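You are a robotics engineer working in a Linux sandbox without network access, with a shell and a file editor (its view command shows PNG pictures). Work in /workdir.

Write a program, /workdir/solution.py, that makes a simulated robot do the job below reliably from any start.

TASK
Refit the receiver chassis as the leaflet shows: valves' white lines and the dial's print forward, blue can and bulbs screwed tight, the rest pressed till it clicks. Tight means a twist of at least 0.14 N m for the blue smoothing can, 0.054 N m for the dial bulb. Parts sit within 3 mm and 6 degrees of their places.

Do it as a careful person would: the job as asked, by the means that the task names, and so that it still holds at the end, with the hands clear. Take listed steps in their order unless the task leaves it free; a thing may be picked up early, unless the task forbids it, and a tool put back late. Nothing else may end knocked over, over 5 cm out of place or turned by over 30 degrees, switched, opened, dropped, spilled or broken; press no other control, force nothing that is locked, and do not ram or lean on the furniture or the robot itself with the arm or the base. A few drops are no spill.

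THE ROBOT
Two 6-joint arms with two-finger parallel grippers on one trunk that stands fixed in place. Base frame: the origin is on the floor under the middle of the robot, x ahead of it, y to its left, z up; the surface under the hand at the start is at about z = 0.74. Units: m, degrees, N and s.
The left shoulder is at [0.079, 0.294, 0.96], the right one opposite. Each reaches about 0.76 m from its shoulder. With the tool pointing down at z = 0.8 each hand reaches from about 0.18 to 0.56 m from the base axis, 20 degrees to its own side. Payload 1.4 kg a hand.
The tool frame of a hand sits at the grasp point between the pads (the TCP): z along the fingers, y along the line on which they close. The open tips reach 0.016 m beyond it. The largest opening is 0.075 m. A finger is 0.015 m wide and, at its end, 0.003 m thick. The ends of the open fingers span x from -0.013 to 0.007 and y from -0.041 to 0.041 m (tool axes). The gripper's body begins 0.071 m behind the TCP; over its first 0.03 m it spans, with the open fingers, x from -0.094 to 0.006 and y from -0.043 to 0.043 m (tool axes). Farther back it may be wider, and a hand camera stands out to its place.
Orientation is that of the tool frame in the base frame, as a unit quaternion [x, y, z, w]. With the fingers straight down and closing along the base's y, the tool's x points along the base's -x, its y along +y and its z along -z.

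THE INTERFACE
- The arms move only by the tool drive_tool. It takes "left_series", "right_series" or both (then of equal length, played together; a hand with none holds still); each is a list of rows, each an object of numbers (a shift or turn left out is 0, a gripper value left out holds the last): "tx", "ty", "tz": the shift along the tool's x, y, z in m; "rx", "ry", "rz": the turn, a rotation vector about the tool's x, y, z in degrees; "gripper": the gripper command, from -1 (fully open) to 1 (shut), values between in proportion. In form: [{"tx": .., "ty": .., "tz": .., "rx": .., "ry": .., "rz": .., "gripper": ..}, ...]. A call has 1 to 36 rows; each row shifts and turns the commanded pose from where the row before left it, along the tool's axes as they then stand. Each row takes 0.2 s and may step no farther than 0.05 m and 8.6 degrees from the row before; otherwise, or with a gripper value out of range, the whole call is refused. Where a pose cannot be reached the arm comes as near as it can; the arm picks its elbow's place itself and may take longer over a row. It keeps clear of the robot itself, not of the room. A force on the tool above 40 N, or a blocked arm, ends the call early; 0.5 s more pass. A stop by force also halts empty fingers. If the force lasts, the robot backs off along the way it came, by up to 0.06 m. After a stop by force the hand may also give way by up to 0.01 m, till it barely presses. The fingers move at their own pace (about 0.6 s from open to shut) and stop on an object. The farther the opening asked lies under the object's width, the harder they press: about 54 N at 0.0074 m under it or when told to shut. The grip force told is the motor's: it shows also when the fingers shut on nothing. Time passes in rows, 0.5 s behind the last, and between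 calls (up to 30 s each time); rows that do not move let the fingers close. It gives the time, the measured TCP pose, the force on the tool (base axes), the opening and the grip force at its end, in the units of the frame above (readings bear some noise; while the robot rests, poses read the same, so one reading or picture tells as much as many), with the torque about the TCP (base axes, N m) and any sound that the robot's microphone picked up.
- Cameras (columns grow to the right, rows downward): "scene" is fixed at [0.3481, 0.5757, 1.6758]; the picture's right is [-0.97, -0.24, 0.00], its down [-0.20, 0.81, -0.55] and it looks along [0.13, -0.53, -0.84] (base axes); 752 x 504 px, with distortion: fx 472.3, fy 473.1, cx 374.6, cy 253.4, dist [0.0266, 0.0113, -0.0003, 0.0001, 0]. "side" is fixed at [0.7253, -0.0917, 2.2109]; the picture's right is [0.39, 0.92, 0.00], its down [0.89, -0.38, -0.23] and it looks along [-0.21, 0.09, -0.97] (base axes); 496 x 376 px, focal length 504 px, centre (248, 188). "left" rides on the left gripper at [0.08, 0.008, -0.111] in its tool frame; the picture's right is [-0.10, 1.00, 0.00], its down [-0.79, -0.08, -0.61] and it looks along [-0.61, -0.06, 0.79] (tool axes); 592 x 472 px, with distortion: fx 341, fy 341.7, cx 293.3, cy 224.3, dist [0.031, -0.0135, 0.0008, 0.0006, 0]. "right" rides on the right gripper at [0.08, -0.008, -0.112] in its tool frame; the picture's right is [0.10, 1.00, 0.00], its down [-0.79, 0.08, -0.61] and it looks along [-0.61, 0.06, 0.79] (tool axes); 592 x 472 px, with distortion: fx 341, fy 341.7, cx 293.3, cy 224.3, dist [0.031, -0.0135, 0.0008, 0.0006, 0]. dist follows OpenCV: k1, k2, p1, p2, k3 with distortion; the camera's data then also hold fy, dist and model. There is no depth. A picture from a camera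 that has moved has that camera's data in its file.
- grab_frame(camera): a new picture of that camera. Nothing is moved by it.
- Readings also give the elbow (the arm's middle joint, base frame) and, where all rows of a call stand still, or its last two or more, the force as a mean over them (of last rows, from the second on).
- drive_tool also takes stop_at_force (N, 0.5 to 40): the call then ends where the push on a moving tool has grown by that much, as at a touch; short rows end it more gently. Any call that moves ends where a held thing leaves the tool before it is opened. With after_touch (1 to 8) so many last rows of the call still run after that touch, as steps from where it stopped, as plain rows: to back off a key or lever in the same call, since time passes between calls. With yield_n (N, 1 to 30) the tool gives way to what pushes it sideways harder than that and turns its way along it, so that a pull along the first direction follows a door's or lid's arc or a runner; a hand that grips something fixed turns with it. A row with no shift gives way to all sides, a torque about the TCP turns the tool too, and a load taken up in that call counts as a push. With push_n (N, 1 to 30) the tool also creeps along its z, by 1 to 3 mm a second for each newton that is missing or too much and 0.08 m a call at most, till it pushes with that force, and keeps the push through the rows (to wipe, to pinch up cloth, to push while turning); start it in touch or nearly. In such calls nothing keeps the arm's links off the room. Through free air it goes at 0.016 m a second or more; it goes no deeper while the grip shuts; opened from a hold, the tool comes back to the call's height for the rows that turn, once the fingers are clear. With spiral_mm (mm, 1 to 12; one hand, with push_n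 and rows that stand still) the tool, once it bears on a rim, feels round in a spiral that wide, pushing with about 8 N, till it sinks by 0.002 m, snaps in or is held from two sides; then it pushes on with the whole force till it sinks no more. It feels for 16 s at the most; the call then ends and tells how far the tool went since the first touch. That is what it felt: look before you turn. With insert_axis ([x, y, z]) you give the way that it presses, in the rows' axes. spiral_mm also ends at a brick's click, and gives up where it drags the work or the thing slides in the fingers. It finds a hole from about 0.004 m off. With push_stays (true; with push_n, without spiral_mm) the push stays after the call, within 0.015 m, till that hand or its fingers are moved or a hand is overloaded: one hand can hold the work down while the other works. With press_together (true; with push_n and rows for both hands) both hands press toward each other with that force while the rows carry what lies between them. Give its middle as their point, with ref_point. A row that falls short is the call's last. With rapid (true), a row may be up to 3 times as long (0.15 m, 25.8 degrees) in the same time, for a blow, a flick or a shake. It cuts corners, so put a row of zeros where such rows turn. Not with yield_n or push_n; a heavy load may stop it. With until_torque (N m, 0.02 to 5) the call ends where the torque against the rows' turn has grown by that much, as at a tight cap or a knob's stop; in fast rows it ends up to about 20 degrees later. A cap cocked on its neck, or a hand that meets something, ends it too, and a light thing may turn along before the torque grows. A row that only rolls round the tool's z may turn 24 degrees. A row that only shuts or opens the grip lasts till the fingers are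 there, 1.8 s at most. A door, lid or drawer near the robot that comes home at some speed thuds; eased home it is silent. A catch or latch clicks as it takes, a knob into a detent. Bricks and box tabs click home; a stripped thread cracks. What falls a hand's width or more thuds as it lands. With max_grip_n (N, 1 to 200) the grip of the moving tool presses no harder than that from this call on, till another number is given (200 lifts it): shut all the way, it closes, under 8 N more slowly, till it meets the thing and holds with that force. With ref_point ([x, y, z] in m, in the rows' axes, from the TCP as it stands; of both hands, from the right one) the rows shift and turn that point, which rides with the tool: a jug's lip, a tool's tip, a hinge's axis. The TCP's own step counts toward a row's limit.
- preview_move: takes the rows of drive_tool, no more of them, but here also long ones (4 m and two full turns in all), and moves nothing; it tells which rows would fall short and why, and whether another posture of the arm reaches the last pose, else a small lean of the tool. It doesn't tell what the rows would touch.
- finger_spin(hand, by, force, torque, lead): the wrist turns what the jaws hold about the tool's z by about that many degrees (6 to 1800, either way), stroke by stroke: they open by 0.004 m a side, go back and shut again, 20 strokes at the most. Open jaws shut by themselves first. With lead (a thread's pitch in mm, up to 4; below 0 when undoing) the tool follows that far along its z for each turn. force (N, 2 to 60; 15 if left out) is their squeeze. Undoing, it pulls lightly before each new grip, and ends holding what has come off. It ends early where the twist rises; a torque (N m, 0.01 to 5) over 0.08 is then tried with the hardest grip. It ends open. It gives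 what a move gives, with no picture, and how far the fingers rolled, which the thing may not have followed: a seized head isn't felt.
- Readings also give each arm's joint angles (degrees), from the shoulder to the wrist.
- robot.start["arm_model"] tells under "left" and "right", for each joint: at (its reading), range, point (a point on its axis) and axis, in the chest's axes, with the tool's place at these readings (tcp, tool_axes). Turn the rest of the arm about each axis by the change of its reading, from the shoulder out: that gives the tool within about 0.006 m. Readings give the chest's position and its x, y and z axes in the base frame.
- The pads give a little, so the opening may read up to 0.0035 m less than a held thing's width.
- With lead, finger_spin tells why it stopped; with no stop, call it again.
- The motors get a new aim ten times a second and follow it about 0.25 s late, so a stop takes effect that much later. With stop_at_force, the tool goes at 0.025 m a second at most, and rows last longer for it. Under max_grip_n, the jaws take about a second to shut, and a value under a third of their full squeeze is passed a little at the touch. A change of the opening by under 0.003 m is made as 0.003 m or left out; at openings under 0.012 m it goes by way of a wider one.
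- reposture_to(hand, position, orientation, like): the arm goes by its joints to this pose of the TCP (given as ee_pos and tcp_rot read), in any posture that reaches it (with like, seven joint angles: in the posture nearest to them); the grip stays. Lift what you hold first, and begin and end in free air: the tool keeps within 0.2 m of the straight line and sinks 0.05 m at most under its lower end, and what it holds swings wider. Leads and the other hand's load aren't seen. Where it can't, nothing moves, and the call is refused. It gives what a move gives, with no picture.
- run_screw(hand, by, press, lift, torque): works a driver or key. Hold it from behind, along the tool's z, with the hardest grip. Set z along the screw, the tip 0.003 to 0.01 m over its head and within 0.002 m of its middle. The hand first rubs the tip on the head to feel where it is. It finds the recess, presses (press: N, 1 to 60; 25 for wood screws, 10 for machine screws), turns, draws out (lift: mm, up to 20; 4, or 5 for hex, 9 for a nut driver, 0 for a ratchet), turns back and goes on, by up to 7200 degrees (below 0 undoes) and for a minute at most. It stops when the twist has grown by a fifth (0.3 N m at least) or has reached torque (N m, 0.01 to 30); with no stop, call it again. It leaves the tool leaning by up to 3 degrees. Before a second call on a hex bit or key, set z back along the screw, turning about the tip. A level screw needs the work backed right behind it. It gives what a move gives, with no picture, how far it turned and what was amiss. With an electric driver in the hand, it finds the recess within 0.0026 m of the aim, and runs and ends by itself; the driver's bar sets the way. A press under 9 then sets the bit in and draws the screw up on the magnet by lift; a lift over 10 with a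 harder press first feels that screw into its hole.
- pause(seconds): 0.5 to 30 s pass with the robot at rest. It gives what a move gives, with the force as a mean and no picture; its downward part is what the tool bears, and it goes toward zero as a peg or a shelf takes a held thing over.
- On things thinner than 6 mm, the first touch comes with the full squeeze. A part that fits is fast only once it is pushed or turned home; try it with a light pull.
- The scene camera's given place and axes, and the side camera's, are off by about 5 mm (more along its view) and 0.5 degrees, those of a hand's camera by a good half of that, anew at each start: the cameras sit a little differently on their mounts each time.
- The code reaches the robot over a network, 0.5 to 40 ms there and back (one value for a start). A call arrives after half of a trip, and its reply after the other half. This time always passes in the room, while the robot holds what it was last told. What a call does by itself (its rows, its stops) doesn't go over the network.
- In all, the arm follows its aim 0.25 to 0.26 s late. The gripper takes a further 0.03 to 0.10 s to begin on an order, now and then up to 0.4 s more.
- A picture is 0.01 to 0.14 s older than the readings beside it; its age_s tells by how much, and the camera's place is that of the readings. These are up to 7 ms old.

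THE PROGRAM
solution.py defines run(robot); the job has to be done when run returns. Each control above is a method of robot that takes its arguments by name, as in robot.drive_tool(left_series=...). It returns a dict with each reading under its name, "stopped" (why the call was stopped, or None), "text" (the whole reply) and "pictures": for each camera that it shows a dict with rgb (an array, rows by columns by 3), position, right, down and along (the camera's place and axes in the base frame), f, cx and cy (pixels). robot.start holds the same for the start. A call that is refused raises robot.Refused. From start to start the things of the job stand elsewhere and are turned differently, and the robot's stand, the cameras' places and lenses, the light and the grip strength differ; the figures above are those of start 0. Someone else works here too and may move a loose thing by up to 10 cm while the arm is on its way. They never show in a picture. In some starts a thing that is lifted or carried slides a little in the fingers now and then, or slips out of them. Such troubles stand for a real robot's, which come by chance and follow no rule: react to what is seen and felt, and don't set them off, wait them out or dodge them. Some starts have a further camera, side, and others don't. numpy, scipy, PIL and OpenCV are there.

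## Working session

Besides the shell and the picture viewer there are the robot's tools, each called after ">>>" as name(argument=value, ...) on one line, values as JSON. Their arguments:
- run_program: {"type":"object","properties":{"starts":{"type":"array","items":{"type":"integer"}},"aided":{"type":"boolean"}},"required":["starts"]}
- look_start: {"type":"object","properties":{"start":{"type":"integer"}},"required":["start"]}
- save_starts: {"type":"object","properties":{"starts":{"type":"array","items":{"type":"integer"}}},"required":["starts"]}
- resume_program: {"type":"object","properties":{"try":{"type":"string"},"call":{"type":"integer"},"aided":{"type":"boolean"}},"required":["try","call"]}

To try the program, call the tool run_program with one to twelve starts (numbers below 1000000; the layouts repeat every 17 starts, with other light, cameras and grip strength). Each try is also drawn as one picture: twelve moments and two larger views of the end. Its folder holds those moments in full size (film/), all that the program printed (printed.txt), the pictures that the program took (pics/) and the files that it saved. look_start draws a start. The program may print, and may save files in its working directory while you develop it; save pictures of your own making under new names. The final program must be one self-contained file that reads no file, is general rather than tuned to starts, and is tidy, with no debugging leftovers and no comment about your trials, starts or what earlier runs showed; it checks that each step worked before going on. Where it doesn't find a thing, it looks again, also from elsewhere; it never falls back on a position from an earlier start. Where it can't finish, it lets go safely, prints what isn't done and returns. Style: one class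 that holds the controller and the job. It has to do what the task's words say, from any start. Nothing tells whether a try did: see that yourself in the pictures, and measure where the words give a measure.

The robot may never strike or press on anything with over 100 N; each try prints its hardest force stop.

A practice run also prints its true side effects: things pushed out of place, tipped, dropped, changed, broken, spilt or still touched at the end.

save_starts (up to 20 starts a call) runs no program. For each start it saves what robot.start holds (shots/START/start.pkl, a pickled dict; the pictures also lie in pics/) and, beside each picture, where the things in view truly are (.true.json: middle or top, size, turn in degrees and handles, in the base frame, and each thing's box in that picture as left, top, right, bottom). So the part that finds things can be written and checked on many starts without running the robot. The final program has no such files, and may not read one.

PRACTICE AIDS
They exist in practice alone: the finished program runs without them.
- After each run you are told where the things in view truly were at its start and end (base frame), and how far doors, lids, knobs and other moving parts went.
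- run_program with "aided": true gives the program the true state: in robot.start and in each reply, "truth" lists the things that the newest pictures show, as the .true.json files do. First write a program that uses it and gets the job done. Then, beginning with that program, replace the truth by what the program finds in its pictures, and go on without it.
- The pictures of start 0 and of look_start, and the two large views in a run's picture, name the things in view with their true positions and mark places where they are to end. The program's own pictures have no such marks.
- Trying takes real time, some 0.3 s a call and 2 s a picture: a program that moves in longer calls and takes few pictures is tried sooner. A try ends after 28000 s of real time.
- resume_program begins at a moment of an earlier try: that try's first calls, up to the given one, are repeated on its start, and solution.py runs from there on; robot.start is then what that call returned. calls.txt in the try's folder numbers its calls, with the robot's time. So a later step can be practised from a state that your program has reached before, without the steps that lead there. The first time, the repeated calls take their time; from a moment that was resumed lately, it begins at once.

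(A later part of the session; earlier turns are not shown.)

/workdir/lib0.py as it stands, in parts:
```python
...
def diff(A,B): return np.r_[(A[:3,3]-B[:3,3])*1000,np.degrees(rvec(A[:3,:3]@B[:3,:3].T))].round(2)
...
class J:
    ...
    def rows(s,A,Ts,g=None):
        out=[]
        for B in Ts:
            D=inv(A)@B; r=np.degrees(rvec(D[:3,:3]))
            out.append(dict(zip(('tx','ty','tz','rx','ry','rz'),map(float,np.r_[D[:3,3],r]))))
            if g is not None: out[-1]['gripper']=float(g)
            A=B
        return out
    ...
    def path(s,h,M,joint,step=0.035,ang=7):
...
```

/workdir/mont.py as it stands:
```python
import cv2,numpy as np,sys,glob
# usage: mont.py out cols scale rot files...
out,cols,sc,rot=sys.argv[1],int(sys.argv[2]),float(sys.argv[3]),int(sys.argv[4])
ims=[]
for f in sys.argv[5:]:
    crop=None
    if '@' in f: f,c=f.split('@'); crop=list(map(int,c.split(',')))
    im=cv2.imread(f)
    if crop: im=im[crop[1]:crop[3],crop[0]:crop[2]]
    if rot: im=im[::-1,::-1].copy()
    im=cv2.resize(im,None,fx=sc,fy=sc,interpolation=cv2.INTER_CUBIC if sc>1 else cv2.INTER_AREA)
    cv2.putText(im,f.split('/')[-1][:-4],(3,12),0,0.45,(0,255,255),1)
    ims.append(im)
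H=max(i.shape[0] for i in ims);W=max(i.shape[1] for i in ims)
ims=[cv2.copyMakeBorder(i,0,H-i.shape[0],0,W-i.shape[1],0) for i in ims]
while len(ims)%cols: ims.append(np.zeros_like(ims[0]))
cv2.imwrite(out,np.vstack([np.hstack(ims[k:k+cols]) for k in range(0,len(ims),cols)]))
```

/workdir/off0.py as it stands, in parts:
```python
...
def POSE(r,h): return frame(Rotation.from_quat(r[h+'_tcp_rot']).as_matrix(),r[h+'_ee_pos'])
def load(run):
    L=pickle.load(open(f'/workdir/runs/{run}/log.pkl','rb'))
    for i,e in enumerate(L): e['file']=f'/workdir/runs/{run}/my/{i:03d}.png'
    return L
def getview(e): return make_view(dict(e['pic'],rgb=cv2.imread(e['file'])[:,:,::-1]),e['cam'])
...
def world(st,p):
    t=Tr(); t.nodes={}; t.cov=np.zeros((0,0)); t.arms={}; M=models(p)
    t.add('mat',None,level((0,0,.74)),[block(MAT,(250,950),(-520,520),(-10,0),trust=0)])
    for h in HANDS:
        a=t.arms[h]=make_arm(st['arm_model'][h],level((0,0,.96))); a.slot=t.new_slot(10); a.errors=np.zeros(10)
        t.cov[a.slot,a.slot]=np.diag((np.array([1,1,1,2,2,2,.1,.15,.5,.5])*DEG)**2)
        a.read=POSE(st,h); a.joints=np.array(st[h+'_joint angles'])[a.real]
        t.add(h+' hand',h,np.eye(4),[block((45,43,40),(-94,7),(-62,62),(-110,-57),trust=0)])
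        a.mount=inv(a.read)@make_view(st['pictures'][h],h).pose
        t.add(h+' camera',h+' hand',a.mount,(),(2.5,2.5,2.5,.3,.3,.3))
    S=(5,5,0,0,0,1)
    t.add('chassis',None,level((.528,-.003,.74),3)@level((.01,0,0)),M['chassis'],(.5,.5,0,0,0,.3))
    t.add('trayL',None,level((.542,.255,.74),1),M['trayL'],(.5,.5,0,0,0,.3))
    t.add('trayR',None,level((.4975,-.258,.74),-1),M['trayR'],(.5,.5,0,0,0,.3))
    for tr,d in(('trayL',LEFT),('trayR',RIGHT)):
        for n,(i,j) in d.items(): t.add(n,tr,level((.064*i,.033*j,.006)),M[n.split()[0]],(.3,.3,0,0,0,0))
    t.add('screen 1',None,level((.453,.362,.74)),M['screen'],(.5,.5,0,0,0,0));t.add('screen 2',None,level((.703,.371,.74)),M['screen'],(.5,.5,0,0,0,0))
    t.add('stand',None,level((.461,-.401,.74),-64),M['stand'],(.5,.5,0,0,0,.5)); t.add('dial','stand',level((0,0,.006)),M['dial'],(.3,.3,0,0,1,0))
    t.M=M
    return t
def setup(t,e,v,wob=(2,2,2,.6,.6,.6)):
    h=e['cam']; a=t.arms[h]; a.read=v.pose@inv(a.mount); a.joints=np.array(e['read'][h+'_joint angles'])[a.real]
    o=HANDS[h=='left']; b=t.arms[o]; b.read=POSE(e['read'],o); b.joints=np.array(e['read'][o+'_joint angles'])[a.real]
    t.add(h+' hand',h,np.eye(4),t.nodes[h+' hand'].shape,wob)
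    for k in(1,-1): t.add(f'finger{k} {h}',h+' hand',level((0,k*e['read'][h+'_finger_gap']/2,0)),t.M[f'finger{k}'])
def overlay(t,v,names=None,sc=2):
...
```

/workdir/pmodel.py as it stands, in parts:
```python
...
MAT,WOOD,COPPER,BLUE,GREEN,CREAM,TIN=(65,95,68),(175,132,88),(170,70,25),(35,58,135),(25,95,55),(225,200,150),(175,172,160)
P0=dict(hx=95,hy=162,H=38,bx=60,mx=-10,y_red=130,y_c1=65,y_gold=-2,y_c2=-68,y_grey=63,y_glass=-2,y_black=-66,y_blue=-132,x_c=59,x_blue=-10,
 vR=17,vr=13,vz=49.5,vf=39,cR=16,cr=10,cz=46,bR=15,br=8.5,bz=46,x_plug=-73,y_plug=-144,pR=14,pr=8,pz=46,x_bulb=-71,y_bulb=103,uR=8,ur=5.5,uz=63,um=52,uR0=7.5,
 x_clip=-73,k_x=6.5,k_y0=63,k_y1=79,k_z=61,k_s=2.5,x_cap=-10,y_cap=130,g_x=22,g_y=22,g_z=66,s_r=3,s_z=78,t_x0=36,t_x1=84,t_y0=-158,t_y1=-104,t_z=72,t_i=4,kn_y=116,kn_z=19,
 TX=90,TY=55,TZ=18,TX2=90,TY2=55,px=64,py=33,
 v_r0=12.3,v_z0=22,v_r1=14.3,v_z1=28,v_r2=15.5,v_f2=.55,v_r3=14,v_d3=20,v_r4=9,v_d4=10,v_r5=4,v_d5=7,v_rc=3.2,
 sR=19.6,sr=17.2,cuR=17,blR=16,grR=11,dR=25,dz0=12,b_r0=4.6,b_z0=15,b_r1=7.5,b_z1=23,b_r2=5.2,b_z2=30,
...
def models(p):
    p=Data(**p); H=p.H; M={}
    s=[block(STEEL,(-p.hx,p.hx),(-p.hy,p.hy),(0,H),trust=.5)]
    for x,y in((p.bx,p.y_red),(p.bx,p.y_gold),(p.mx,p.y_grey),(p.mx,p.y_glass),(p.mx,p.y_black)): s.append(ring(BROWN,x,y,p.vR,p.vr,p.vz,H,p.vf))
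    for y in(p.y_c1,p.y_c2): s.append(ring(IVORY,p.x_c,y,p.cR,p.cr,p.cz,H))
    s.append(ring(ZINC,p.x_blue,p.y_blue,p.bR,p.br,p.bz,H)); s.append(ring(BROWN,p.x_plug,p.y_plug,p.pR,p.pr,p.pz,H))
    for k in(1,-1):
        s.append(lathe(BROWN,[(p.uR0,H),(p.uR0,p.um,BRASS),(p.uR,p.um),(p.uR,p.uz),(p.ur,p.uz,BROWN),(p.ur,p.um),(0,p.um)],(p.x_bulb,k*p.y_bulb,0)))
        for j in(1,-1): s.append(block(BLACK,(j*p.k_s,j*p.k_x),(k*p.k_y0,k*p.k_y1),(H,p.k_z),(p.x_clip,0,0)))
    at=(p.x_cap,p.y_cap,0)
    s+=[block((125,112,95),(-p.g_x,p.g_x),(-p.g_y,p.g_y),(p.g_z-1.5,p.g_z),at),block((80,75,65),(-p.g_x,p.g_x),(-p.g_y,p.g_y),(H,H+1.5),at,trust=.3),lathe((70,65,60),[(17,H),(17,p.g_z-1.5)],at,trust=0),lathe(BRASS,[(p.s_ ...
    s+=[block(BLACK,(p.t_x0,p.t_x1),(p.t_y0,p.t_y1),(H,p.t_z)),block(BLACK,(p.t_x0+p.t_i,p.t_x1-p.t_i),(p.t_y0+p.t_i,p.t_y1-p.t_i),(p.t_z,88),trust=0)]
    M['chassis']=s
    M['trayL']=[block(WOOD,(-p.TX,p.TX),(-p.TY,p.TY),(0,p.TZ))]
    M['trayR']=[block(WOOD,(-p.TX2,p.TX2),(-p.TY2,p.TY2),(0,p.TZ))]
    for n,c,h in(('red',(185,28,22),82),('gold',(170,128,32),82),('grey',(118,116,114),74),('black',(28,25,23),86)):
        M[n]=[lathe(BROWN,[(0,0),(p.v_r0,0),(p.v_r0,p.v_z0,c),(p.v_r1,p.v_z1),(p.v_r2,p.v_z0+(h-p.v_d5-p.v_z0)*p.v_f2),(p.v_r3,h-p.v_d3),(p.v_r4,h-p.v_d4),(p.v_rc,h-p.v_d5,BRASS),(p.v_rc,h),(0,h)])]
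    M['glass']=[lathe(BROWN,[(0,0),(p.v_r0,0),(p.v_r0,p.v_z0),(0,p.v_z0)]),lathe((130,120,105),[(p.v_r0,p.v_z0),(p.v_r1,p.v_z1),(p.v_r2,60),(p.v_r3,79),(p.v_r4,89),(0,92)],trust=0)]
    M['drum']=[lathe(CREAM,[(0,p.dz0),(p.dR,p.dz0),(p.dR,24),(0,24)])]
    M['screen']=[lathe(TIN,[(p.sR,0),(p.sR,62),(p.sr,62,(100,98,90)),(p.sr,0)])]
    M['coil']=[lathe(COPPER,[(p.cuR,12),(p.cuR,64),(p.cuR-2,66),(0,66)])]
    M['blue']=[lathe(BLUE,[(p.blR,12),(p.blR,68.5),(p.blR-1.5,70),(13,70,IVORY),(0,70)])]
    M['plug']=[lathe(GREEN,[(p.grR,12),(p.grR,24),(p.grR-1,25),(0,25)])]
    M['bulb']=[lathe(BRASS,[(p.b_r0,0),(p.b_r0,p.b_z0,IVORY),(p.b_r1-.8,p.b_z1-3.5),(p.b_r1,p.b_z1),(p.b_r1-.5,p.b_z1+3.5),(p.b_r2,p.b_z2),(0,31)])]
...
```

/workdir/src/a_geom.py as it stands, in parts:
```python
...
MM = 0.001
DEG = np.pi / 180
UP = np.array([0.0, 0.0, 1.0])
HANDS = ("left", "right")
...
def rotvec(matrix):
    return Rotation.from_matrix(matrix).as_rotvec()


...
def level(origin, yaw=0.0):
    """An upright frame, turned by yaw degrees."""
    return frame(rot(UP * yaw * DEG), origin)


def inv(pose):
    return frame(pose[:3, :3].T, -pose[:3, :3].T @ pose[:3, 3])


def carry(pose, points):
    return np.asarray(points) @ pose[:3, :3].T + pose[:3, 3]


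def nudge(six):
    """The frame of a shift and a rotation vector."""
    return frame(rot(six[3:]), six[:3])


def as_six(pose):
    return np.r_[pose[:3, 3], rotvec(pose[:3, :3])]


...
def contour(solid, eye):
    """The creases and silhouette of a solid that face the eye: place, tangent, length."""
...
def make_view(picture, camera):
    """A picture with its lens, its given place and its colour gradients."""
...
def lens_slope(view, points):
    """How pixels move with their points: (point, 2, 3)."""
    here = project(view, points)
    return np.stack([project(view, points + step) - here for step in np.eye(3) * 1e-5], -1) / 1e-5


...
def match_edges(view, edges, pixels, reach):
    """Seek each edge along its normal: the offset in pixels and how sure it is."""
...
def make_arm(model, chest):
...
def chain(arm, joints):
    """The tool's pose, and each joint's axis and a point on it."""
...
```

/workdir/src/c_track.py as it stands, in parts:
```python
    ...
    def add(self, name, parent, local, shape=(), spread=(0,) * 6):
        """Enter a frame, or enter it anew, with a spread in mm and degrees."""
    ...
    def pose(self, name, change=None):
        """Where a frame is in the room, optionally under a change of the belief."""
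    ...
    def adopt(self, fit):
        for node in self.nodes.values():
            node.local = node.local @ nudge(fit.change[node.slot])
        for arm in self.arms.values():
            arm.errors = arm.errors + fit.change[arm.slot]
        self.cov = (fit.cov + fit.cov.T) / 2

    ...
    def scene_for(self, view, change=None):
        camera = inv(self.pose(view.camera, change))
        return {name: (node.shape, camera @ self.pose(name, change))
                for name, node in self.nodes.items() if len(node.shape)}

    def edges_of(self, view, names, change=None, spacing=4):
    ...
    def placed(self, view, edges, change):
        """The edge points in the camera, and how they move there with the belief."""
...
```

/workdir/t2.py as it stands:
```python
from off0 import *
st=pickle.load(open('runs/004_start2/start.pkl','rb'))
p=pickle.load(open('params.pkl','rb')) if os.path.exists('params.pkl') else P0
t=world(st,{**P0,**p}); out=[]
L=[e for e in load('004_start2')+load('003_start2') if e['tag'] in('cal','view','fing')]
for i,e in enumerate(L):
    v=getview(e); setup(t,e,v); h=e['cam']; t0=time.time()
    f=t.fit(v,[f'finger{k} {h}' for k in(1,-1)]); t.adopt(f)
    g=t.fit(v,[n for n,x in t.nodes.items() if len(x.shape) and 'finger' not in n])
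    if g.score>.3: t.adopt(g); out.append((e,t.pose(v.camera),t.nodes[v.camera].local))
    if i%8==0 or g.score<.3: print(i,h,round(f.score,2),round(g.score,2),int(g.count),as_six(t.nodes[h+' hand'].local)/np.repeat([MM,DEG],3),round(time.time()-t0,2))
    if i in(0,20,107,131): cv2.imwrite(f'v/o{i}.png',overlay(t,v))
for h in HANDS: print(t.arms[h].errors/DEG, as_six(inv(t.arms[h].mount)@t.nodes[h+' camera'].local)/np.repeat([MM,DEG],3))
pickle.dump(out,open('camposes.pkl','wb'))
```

View /workdir/v/a.png

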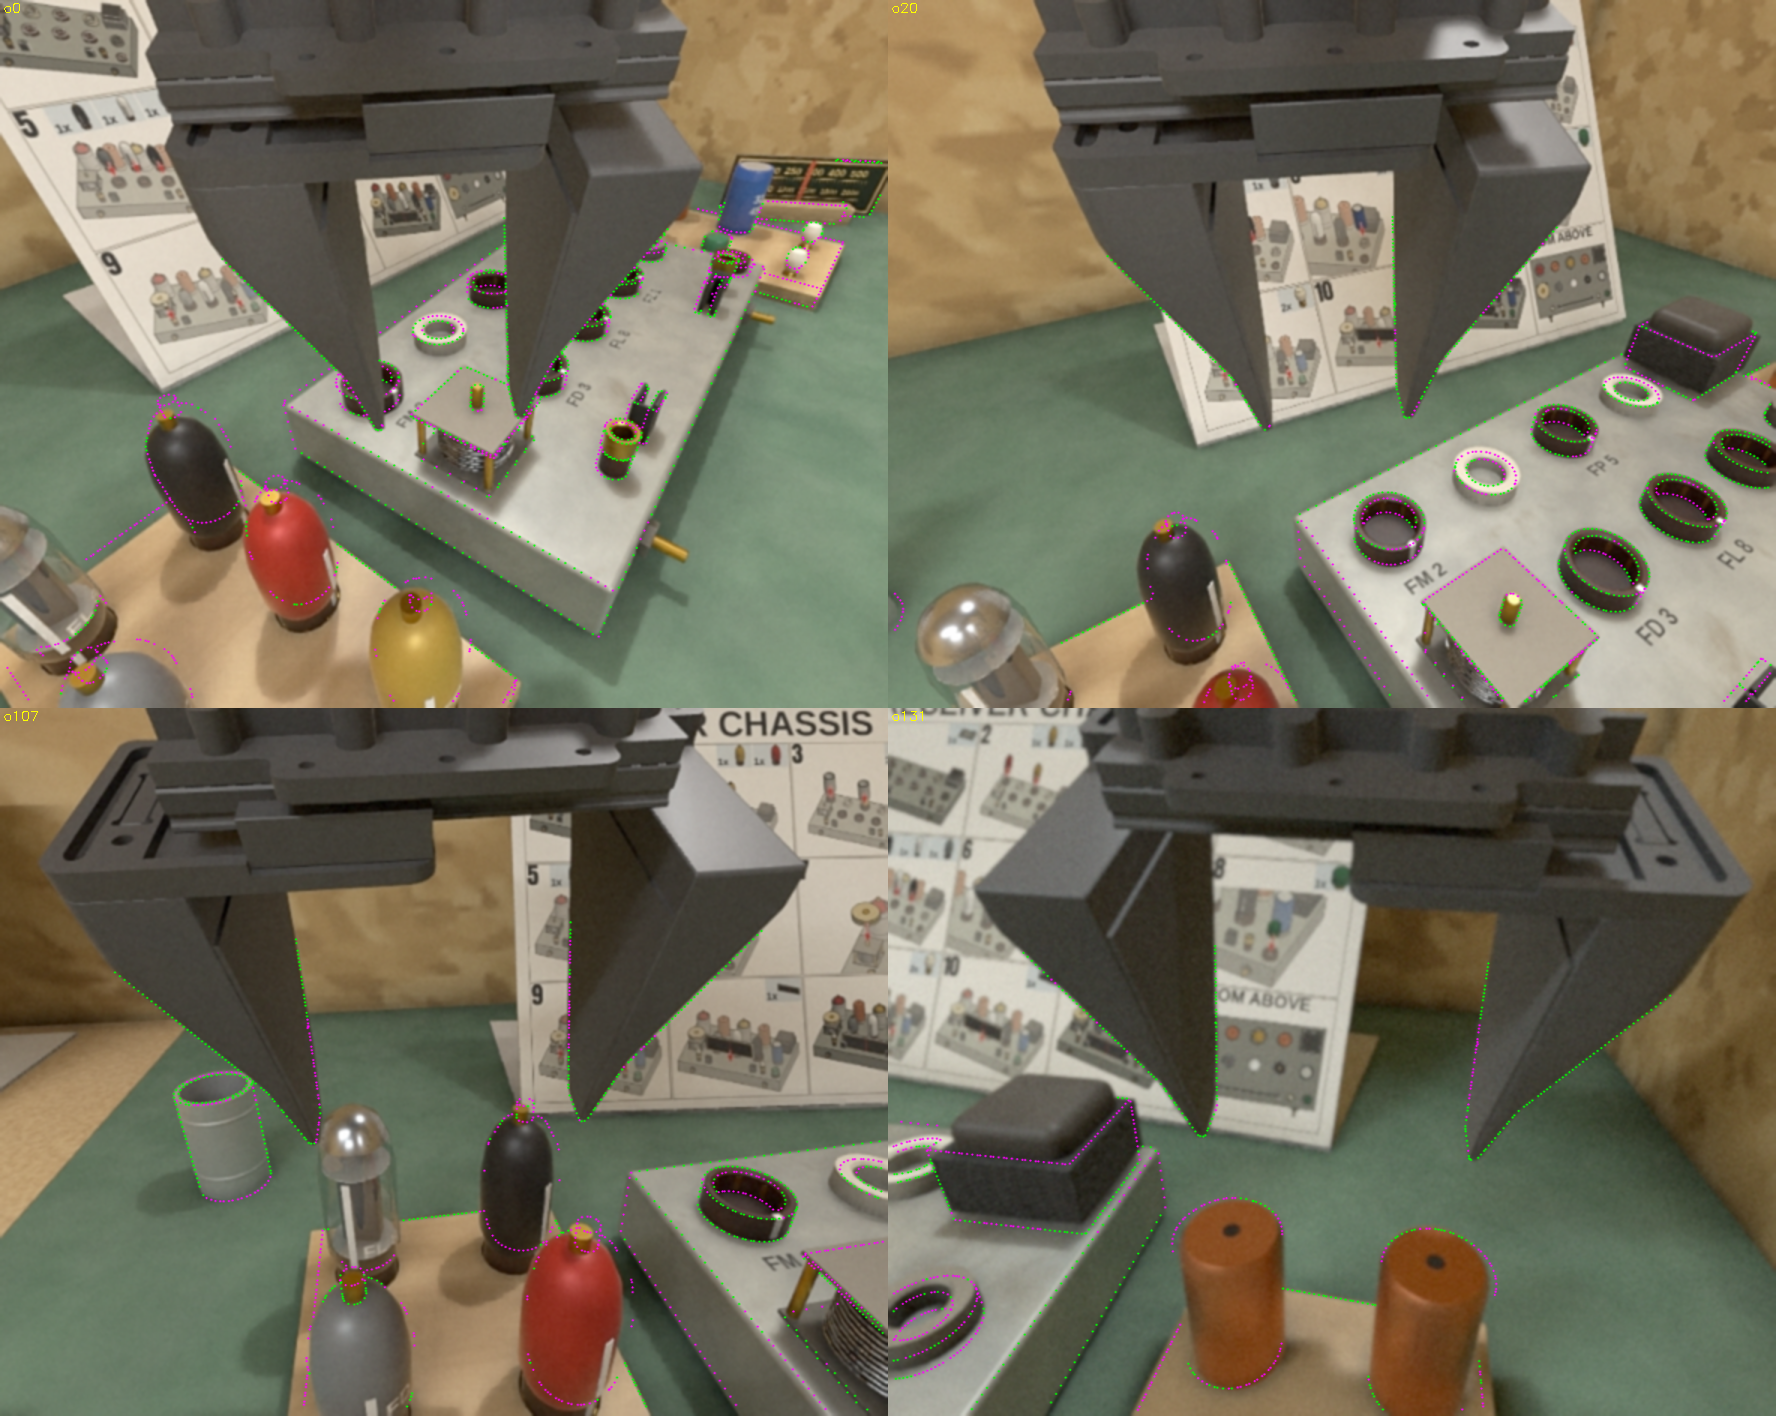

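```bash
cd /workdir; sed -i "s/for n,c,h in(('red',(185,28,22),82),('gold',(170,128,32),82),('grey',(118,116,114),74),('black',(28,25,23),86)):/&\n        h=h+p.v_dh/; s/v_rc=3.2,/v_rc=3.2,v_dh=-1,/; s/TX=90,TY=55,TZ=18,TX2=90,TY2=55/TX=93,TY=59,TZ=17,TX2=93,TY2=59/; s/v_z0=22/v_z0=19/" pmodel.py
cat > ba1.py <<'E'
from off0 import *
from scipy.spatial import cKDTree
st=pickle.load(open('runs/004_start2/start.pkl','rb'))
p={k:v+0.0137 for k,v in P0.items()}
if os.path.exists('params.pkl'): p.update(pickle.load(open('params.pkl','rb')))
p.update(eval(sys.argv[2]) if len(sys.argv)>2 else {})
obs=pickle.load(open('camposes.pkl','rb'))
use=[i for i,o in enumerate(obs) if o[0]['tag']!='cal' or i%2==0]
t=world(st,p); 
for h in HANDS: t.nodes[h+' camera'].local=[o[2] for o in obs if o[0]['cam']==h][-1]
for h in HANDS:
    for k in(1,-1): t.add(f'finger{k} {h}',h+' hand',np.eye(4))
n0=len(t.cov); keys=[k for k in P0 if k not in('hy',)]; nk=len(keys)
sig0=np.sqrt(np.diag(t.cov)); 
for h in HANDS: sig0[t.arms[h].slot]=0
free=np.flatnonzero(sig0>0); nf=len(free); acc=np.zeros(n0)
for h in HANDS: acc[t.nodes[h+' camera'].slot]=as_six(inv(t.arms[h].mount)@t.nodes[h+' camera'].local)
hand={i:obs[i][1]@inv(obs[i][2]) for i in use}
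for reach in eval(sys.argv[1]):
    M=t.M=models(p)
    for n,x in t.nodes.items():
        if n.split()[0] in M: x.shape=M[n.split()[0]]
    pert={}
    for j,k in enumerate(keys):
        M2=models({**p,k:p[k]+1e-3})
        for n in M:
            for s,(a,b) in enumerate(zip(M[n],M2[n])):
                if a.edges.shape!=b.edges.shape or not np.array_equal(a.edges,b.edges): pert.setdefault(n,[]).append((j,s,b))
    N=nf+nk+6*len(use); H=np.zeros((N,N)); g=np.zeros(N); sc=[]
    for u,i in enumerate(use):
        e=obs[i][0]; v=getview(e); setup(t,e,v); h=e['cam']; t.nodes[h+' hand'].local=inv(t.pose(h))@hand[i]
        ed=t.edges_of(v,[n for n,x in t.nodes.items() if len(x.shape) and not('finger' in n and h not in n)],spacing=4)
        pts,mv=t.placed(v,ed,None); off,sure=match_edges(v,ed,ed.pixels,reach)
        gn=(ed.normals[:,None]@lens_slope(v,pts)); rows=(gn@mv)[:,0]; gn=gn[:,0]
        Jp=np.zeros((len(pts),nk)); scn=t.scene_for(v)
        for k,n in enumerate(ed.names):
            X=scn[n][1]; eye=inv(X)[:3,3]
            for j,s,b in pert.get(n.split()[0],[]):
                m=np.flatnonzero((ed.thing==k)&(ed.solid==s))
                if len(m):
                    C=contour(b,eye)[:,:3]; d,ix=cKDTree(C).query(ed.points[m]); D=(C[ix]-ed.points[m])/1e-3*(d<2e-5)[:,None]
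                    Jp[m,j]=((D@X[:3,:3].T)*gn[m]).sum(1)
        w=sure*ed.weight/(1+(off/(reach*.4))**2)**2
        Jf=np.hstack([rows[:,free],Jp,rows[:,t.nodes[h+' hand'].slot]]); ix=np.r_[np.arange(nf+nk),nf+nk+6*u+np.arange(6)]
        H[np.ix_(ix,ix)]+=(Jf.T*w)@Jf; g[ix]+=(Jf.T*w)@off
        sc.append((sure*np.exp(-.5*off**2)*ed.weight).sum()/ed.weight.sum())
    pr=np.r_[30/sig0[free]**2,np.full(nk,.3),np.tile(np.repeat([1e4,1e3],3),len(use))]
    g[:nf]-=pr[:nf]*acc[free]; g[nf:nf+nk]-=.3*np.array([p[k]-P0[k] for k in keys])*0.3
    d=np.linalg.solve(H+np.diag(pr),g)*1.3
    ch=np.zeros(n0); ch[free]=d[:nf]; acc+=ch; t.adopt(Data(change=ch,cov=t.cov))
    for j,k in enumerate(keys): p[k]+=d[nf+j]
    for u,i in enumerate(use): hand[i]=hand[i]@nudge(d[nf+nk+6*u:][:6])
    print(reach,np.mean(sc).round(3),np.min(sc).round(3),np.abs(d[nf:nf+nk]).max().round(2),flush=True)
pickle.dump(p,open('params.pkl','wb'))
for i in use:
    m=t.nodes[obs[i][0]['cam']+' camera'].local; obs[i]=(obs[i][0],hand[i]@m,m)
pickle.dump(obs,open('camposes.pkl','wb'))
print(' '.join(f'{k}={p[k]:.1f}' for k in keys))
for n,x in t.nodes.items():
    if np.abs(acc[x.slot]).max()>0: print(n,(acc[x.slot]/np.repeat([MM,DEG],3)).round(1),end='; ')
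E
time python ba1.py "(10,10,8,8,6,6,5,5,4,4,3,3,3)"
```

```text
10 0.407 0.278 4.14
10 0.596 0.452 1.92
8 0.624 0.477 1.18
8 0.633 0.482 1.6
6 0.641 0.485 0.6
6 0.653 0.49 0.49
5 0.658 0.5 1.02
5 0.663 0.51 0.66
4 0.666 0.51 0.38
4 0.667 0.521 0.53
3 0.668 0.52 0.57
3 0.678 0.523 0.45
3 0.68 0.529 0.37
hx=94.1 H=41.5 bx=58.7 mx=-9.3 y_red=128.4 y_c1=63.1 y_gold=-1.9 y_c2=-67.2 y_grey=62.3 y_glass=-1.9 y_black=-66.1 y_blue=-130.3 x_c=58.9 x_blue=-9.3 vR=16.8 vr=16.9 vz=53.2 vf=41.6 cR=17.1 cr=9.9 cz=51.2 bR=14.9 br=8.2 bz=52.4 x_plug=-71.4 y_plug=-142.4 pR=12.8 pr=7.7 pz=50.6 x_bulb=-71.4 y_bulb=102.4 uR=7.6 ur=4.8 uz=66.1 um=55.4 uR0=6.8 x_clip=-73.4 k_x=5.4 k_y0=62.3 k_y1=79.7 k_z=65.4 k_s=2.8 x_cap=-9.2 y_cap=128.4 g_x=22.0 g_y=22.1 g_z=70.4 s_r=2.9 s_z=81.8 t_x0=34.0 t_x1=87.6 t_y0=-158.0 t_y1=-104.4 t_z=73.2 t_i=4.0 kn_y=116.0 kn_z=19.0 TX=92.2 TY=60.0 TZ=14.6 TX2=91.7 TY2=59.8 px=64.0 py=33.0 v_r0=12.9 v_z0=18.2 v_r1=14.9 v_z1=25.8 v_r2=15.2 v_f2=0.5 v_r3=13.7 v_d3=19.2 v_r4=10.1 v_d4=10.5 v_r5=4.0 v_d5=5.8 v_rc=3.2 v_dh=-0.5 sR=20.1 sr=17.4 cuR=16.7 blR=15.8 grR=10.7 dR=25.0 dz0=11.7 b_r0=5.4 b_z0=14.4 b_r1=7.5 b_z1=22.9 b_r2=5.5 b_z2=30.0 st_x=19.5 st_y=50.2 st_z=17.5 d_y=74.5 d_h=56.3 fr_y=71.5 fr_z=3.5 d_red=0.0 f_x=3.6 f_z=15.6 f_tx=-7.3 f_tz=17.1 f_t=2.4 f_ky=7.2 f_kz=-11.0 f_oy=24.3 f_oz=-52.0 f_ex=-20.9 f_ez=1.9 f_gx=-54.5 f_in=0.1
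left camera [-0.6 -1.7 -1.2  0.2  0.2  0.2]; right camera [ 0.7  2.1  1.3 -0.   0.1 -0.1]; chassis [-0.6 -0.5  0.   0.   0.  -0.3]; trayL [0.4 0.6 0.  0.  0.  0.1]; trayR [ 0.2 -0.1  0.   0.   0.   0. ]; gold [-0. -0.  0.  0.  0.  0.]; red [ 0. -0.  0.  0.  0.  0.]; black [ 0.  -0.1  0.   0.   0.   0. ]; drum [-0.3 -0.   0.   0.   0.   0. ]; grey [0.  0.1 0.  0.  0.  0. ]; glass [-0. -0.  0.  0.  0.  0.]; bulb 1 [0. 0. 0. 0. 0. 0.]; blue [0.1 0.  0.  0.  0.  0. ]; coil 1 [0. 0. 0. 0. 0. 0.]; bulb 2 [ 0. -0.  0.  0.  0.  0.]; plug [-0.  -0.1  0.   0.   0.   0. ]; coil 2 [ 0.1 -0.   0.   0.   0.   0. ]; screen 1 [-0.   0.2  0.   0.   0.   0. ]; screen 2 [-0.1 -0.   0.   0.   0.   0. ]; stand [ 0.1  0.1  0.   0.   0.  -0.1]; dial [ 0.   0.   0.   0.  -0.1  0. ]; 
real	3m32.082s
user	3m24.653s
sys	0m2.142s
```

```bash
cd /workdir; sed -i "s/if k not in('hy',)/if k not in('y_red','y_blue','vr','vf','y_bulb','y_cap','y_grey','y_black')/" ba1.py
python - <<'E'
import pickle
p=pickle.load(open('params.pkl','rb')); p.update(vr=13.51,vf=42,y_red=128,y_blue=-130,y_bulb=102,y_cap=128,y_grey=62,y_black=-66); pickle.dump(p,open('params.pkl','wb'))
E
sed -i 's/for k in keys\])\*0.3/for k in keys])*0.03/' ba1.py
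python ba1.py "(4,3,3,3,3,2.5,2.5,2.5)" | tail -3 | cut -c1-1500; python t2.py | tail -12; python mont.py v/a.png 2 .75 0 v/o0.png v/o20.png v/o107.png v/o131.png
```

```text
2.5 0.672 0.521 0.47
hx=94.0 hy=161.3 H=41.8 bx=58.6 mx=-9.3 y_c1=62.9 y_gold=-2.1 y_c2=-67.2 y_glass=-2.0 x_c=58.8 x_blue=-9.4 vR=16.8 vz=53.6 cR=17.0 cr=9.8 cz=51.5 bR=14.9 br=8.2 bz=52.7 x_plug=-71.4 y_plug=-142.0 pR=12.8 pr=7.7 pz=50.9 x_bulb=-71.3 uR=7.5 ur=4.7 uz=66.4 um=55.7 uR0=6.7 x_clip=-73.3 k_x=5.4 k_y0=62.1 k_y1=79.5 k_z=65.7 k_s=2.8 x_cap=-9.2 g_x=22.0 g_y=22.0 g_z=70.6 s_r=2.9 s_z=82.1 t_x0=33.7 t_x1=87.4 t_y0=-157.7 t_y1=-104.3 t_z=73.6 t_i=4.0 kn_y=116.0 kn_z=19.0 TX=92.1 TY=60.1 TZ=14.8 TX2=91.6 TY2=59.8 px=64.0 py=33.0 v_r0=12.9 v_z0=18.3 v_r1=14.9 v_z1=25.7 v_r2=15.2 v_f2=0.5 v_r3=13.7 v_d3=19.3 v_r4=10.1 v_d4=10.5 v_r5=4.0 v_d5=5.8 v_rc=3.2 v_dh=-0.4 sR=20.1 sr=17.4 cuR=16.7 blR=15.8 grR=10.7 dR=25.0 dz0=11.7 b_r0=5.5 b_z0=14.5 b_r1=7.5 b_z1=23.1 b_r2=5.5 b_z2=30.1 st_x=19.7 st_y=50.3 st_z=17.6 d_y=74.6 d_h=56.4 fr_y=71.5 fr_z=3.5 d_red=0.0 f_x=3.7 f_z=15.8 f_tx=-7.2 f_tz=17.2 f_t=2.4 f_ky=7.2 f_kz=-11.0 f_oy=24.2 f_oz=-51.8 f_ex=-19.9 f_ez=3.4 f_gx=-54.7 f_in=0.2
left camera [-0.6 -1.8 -1.2  0.2  0.3  0.2]; right camera [ 0.8  1.9  1.3 -0.1  0.1 -0.1]; chassis [-0.7 -0.4  0.   0.   0.  -0.3]; trayL [0.3 0.3 0.  0.  0.  0.1]; trayR [0.3 0.3 0.  0.  0.  0. ]; gold [-0.  -0.1  0.   0.   0.   0. ]; red [-0. -0.  0.  0.  0.  0.]; black [ 0.  -0.1  0.   0.   0.   0. ]; drum [-0.2 -0.   0.   0.   0.   0. ]; grey [-0.  0.  0.  0.  0.  0.]; glass [-0. -0.  0.  0.  0.  0.]; bulb 1 [0. 0. 0. 0. 0. 0.]; blue [0.2 0.1 0.  0.  0.  0. ]; coil 1 [0. 0. 0. 0. 0. 0.]; bulb 2 [0. 0. 0. 0. 0. 0.]; plug [-0. -0.  0.  0.  0.  0.]; coil 2 [ 0.1 -0.   0.   0.   0.   0. ]; screen 1 [ 0. -0.  0.  0.  0.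  0.]; screen 2 [-0.  -0.1  0.   0.   0.   0. ]; stand [-0.   0.2  0.   0.   0.  -0. ]; dial [-0.   0.   0.   0.  -0.2  0. ]; 
64 right 0.82 0.62 954 [ 0.136 -1.517 -0.994  0.096 -0.006  0.02 ] 0.43
72 right 0.77 0.58 1129 [-1.283  0.096 -0.374 -0.08  -0.263  0.032] 0.39
80 right 0.83 0.59 1009 [-0.372 -0.695 -0.04  -0.157 -0.215 -0.047] 0.39
88 right 0.81 0.56 933 [ 0.41  -1.597  0.312 -0.066 -0.353  0.293] 0.35
96 left 0.72 0.66 1130 [ 1.542 -1.446 -0.443 -0.046 -0.35   0.119] 0.51
104 left 0.82 0.61 845 [ 1.646  0.031  1.48   0.034 -0.27   0.172] 0.51
112 left 0.84 0.77 462 [-0.998 -0.193 -0.69   0.394 -0.075 -0.262] 0.28
120 right 0.73 0.62 1020 [ 0.431  0.14  -0.767  0.213 -0.142 -0.056] 0.52
128 right 0.81 0.46 868 [ 1.186 -0.489  0.21  -0.007 -0.465 -0.389] 0.52
136 right 0.71 0.62 501 [ 0.143  1.847 -1.081 -0.504 -0.238  0.2  ] 0.36
[-0.638 -1.711  0.82  -0.611 -1.285  2.215  0.085  0.029  0.326  0.741] [-1.057 -1.889 -1.194  0.156  0.423  0.134]
[-0.114 -0.987  0.413 -0.127  0.349  1.167  0.05   0.03   0.425  0.728] [ 0.251  1.927  1.329 -0.061  0.31  -0.222]
```

View /workdir/v/a.png

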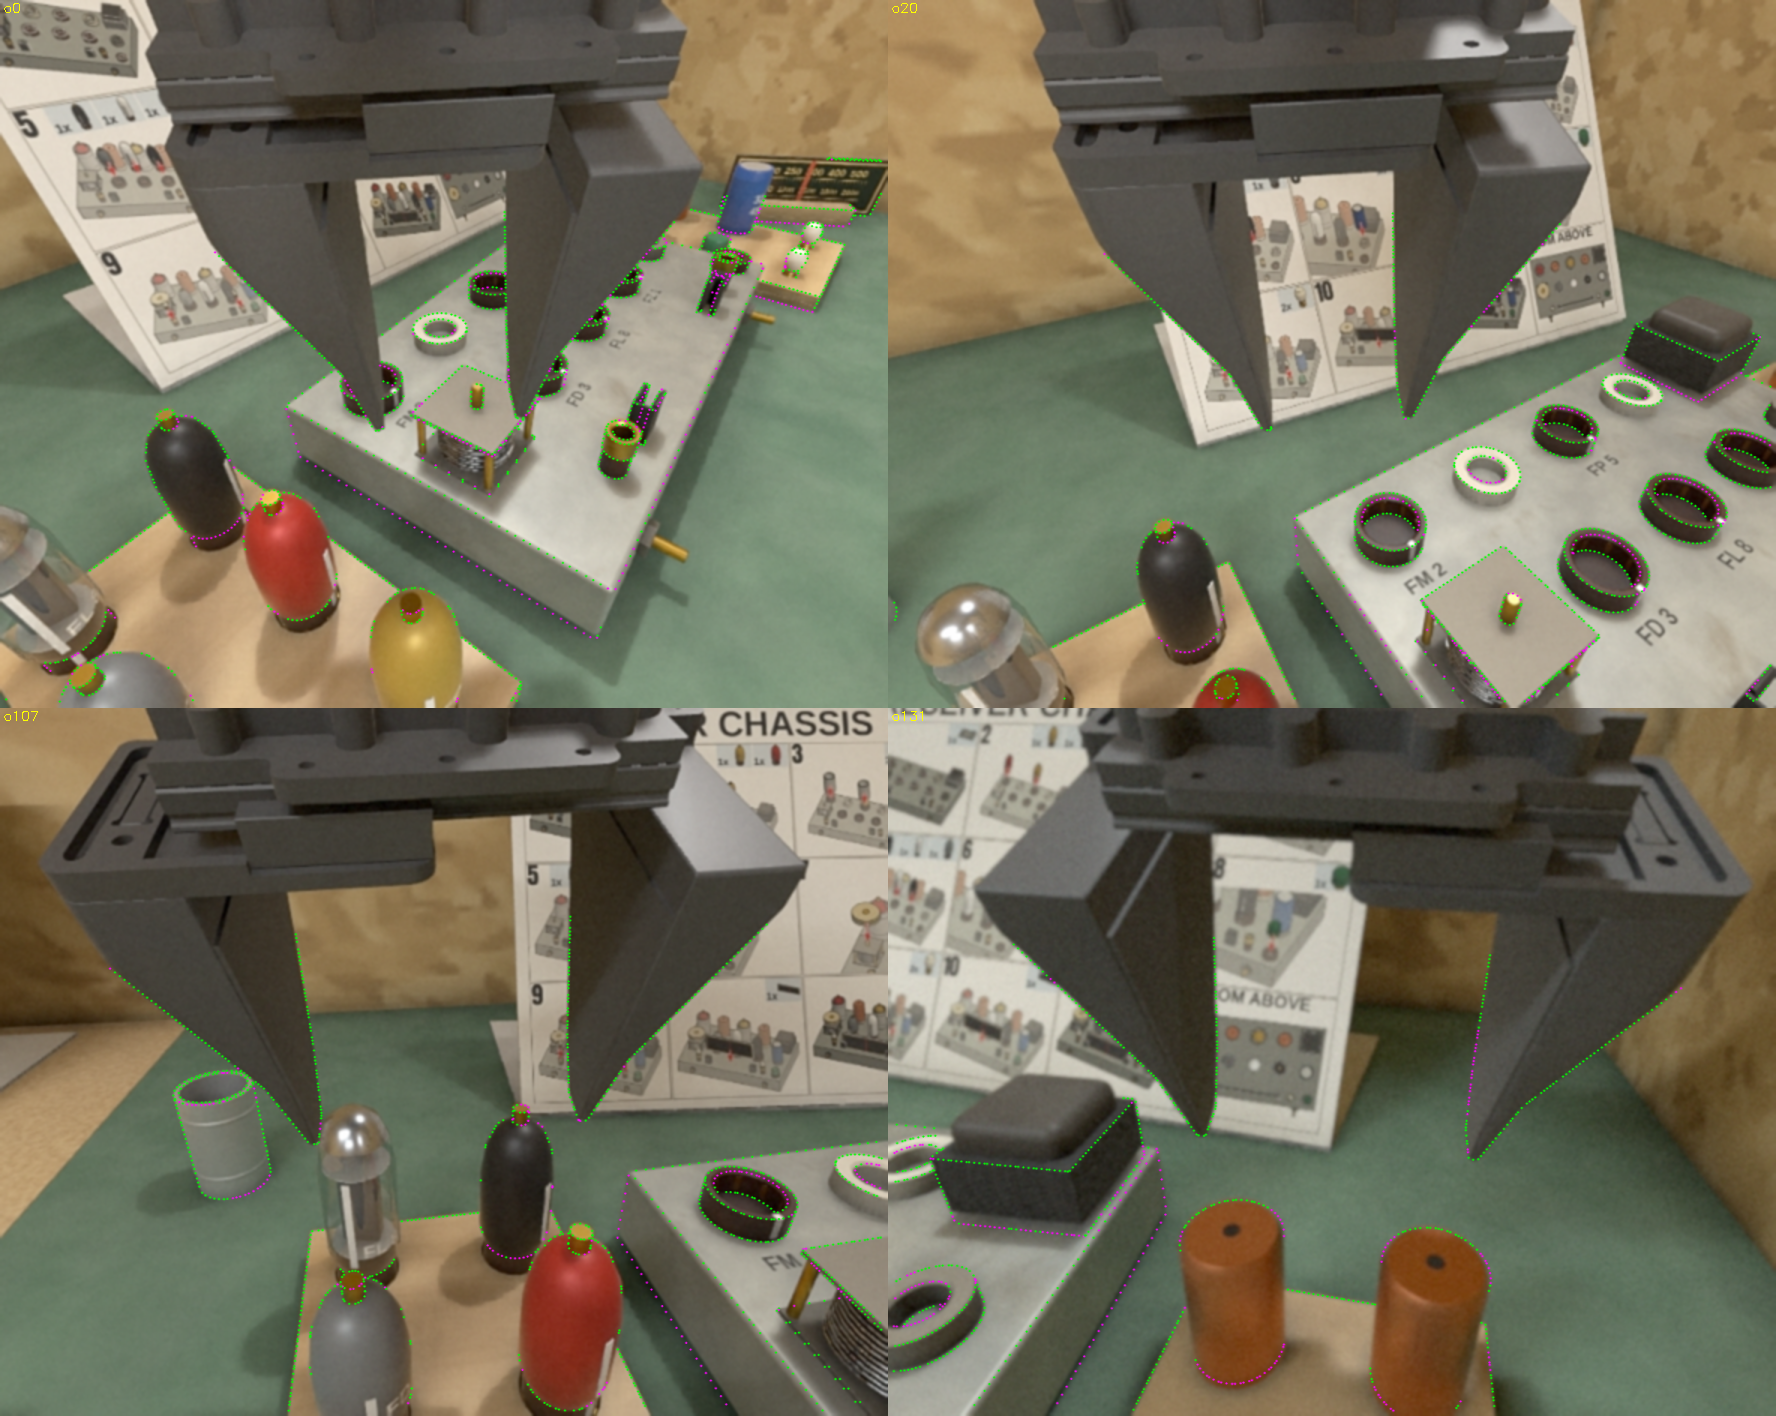

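```bash
cd /workdir; sed -i "s/(-p.hy,p.hy),(0,H),trust=.5/(-p.hy,p.hy),(p.H0,H),trust=.5/; s/(p.t_y0,p.t_y1),(H,p.t_z))/(p.t_y0,p.t_y1),(p.t_z0,p.t_z))/; s/P0=dict(/P0=dict(H0=4,t_z0=45,/" pmodel.py; python ba1.py "(4,3,3,2.5,2.5)" | tail -3 | cut -c1-1100|head -2; python t2.py | tail -2
cat > t3.py <<'E'
from off0 import *
st=pickle.load(open('runs/004_start2/start.pkl','rb'))
obs=pickle.load(open('camposes.pkl','rb'))
im=np.full((900,1800,3),255,np.uint8)
for hi,h in enumerate(HANDS):
    a=make_arm(st['arm_model'][h],level((0,0,.96))); given=inv(POSE(st,h))@make_view(st['pictures'][h],h).pose
    O=[o for o in obs if o[0]['cam']==h and o[0]['tag']!='fing']; mount=O[-1][2]
    D=[];Ld=[];Q=[];prev=None
    for e,C,_ in O:
        q=np.array(e['read'][h+'_joint angles'])[a.real]; read=getview(e).pose@inv(given); tool=C@inv(mount)
        M,ax,pt=chain(a,q); Jm=np.hstack([np.cross(ax,M[:3,3]-pt),ax]).T
        D.append(np.linalg.solve(Jm,np.r_[tool[:3,3]-read[:3,3],rotvec(tool[:3,:3]@read[:3,:3].T)])/DEG); Q.append(q)
        places=np.vstack([pt[1:],carry(M,(-0.044,0,-0.09))]); w=np.outer([0,1.2,.9,.4,.4,.6],-9.81*UP)
        l=[np.cross(places[k:]-pt[k],w[k:]).sum(0)@ax[k] for k in range(6)]
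        l[5]=np.cross(M[:3,0],-UP)@ax[5]; l[0]=(q-Q[-2])[0] if len(Q)>1 else 0
        Ld.append(l)
    D=np.array(D);Ld=np.array(Ld);Q=np.array(Q); dq=np.diff(Q,axis=0,prepend=Q[:1])
    for j in range(6):
        x=(Ld[:,j]-Ld[:,j].min())/np.ptp(Ld[:,j])*260+20+300*j; m=np.median(D[:,j]); y=225+450*hi-(D[:,j]-m)*130
        for X,Y,d in zip(x,y,dq[:,j]): cv2.circle(im,(int(X),int(Y)),3,(255,0,0) if d>0 else (0,0,255),-1)
        for k in(-1,0,1): cv2.line(im,(300*j+10,225+450*hi+130*k),(300*j+290,225+450*hi+130*k),(200,200,200))
        cv2.putText(im,f'{h} j{j+1} med {m:.2f} load {Ld[:,j].min():.2f}..{Ld[:,j].max():.2f}',(300*j+5,450*hi+20),0,.42,0)
cv2.imwrite('v/a.png',im)
E
python t3.py
```

```text
2.5 0.689 0.541 0.15
H0=4.2 t_z0=47.8 hx=94.0 hy=161.4 H=41.9 bx=58.7 mx=-9.3 y_c1=62.9 y_gold=-2.1 y_c2=-67.2 y_glass=-2.0 x_c=58.8 x_blue=-9.4 vR=16.9 vz=53.7 cR=17.0 cr=9.8 cz=51.6 bR=14.9 br=8.2 bz=52.8 x_plug=-71.4 y_plug=-142.0 pR=12.8 pr=7.7 pz=51.0 x_bulb=-71.3 uR=7.5 ur=4.7 uz=66.5 um=55.7 uR0=6.7 x_clip=-73.3 k_x=5.4 k_y0=62.1 k_y1=79.5 k_z=65.8 k_s=2.8 x_cap=-9.2 g_x=22.0 g_y=22.0 g_z=70.7 s_r=2.9 s_z=82.1 t_x0=33.9 t_x1=87.4 t_y0=-157.9 t_y1=-104.3 t_z=73.6 t_i=4.0 kn_y=116.0 kn_z=19.0 TX=92.1 TY=60.0 TZ=14.9 TX2=91.7 TY2=59.8 px=64.0 py=33.0 v_r0=12.9 v_z0=18.4 v_r1=14.9 v_z1=25.8 v_r2=15.2 v_f2=0.5 v_r3=13.7 v_d3=19.3 v_r4=10.1 v_d4=10.4 v_r5=4.0 v_d5=5.8 v_rc=3.2 v_dh=-0.4 sR=20.1 sr=17.4 cuR=16.7 blR=15.8 grR=10.7 dR=25.0 dz0=11.7 b_r0=5.5 b_z0=14.6 b_r1=7.5 b_z1=23.1 b_r2=5.5 b_z2=30.1 st_x=19.6 st_y=50.3 st_z=17.6 d_y=74.6 d_h=56.5 fr_y=71.5 fr_z=3.5 d_red=0.0 f_x=3.7 f_z=15.7 f_tx=-7.1 f_tz=17.2 f_t=2.4 f_ky=7.2 f_kz=-11.0 f_oy=24.1 f_oz=-51.6 f_ex=-19.3 f_ez=4.2 f_gx=-54.9 f_in=0.2
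[-0.646 -1.732  0.837 -0.65  -1.292  2.215  0.084  0.033  0.327  0.725] [-1.048 -1.854 -1.222  0.171  0.42   0.136]
[-0.106 -0.994  0.422 -0.137  0.359  1.16   0.05   0.029  0.427  0.729] [ 0.281  1.943  1.264 -0.064  0.3   -0.216]
```

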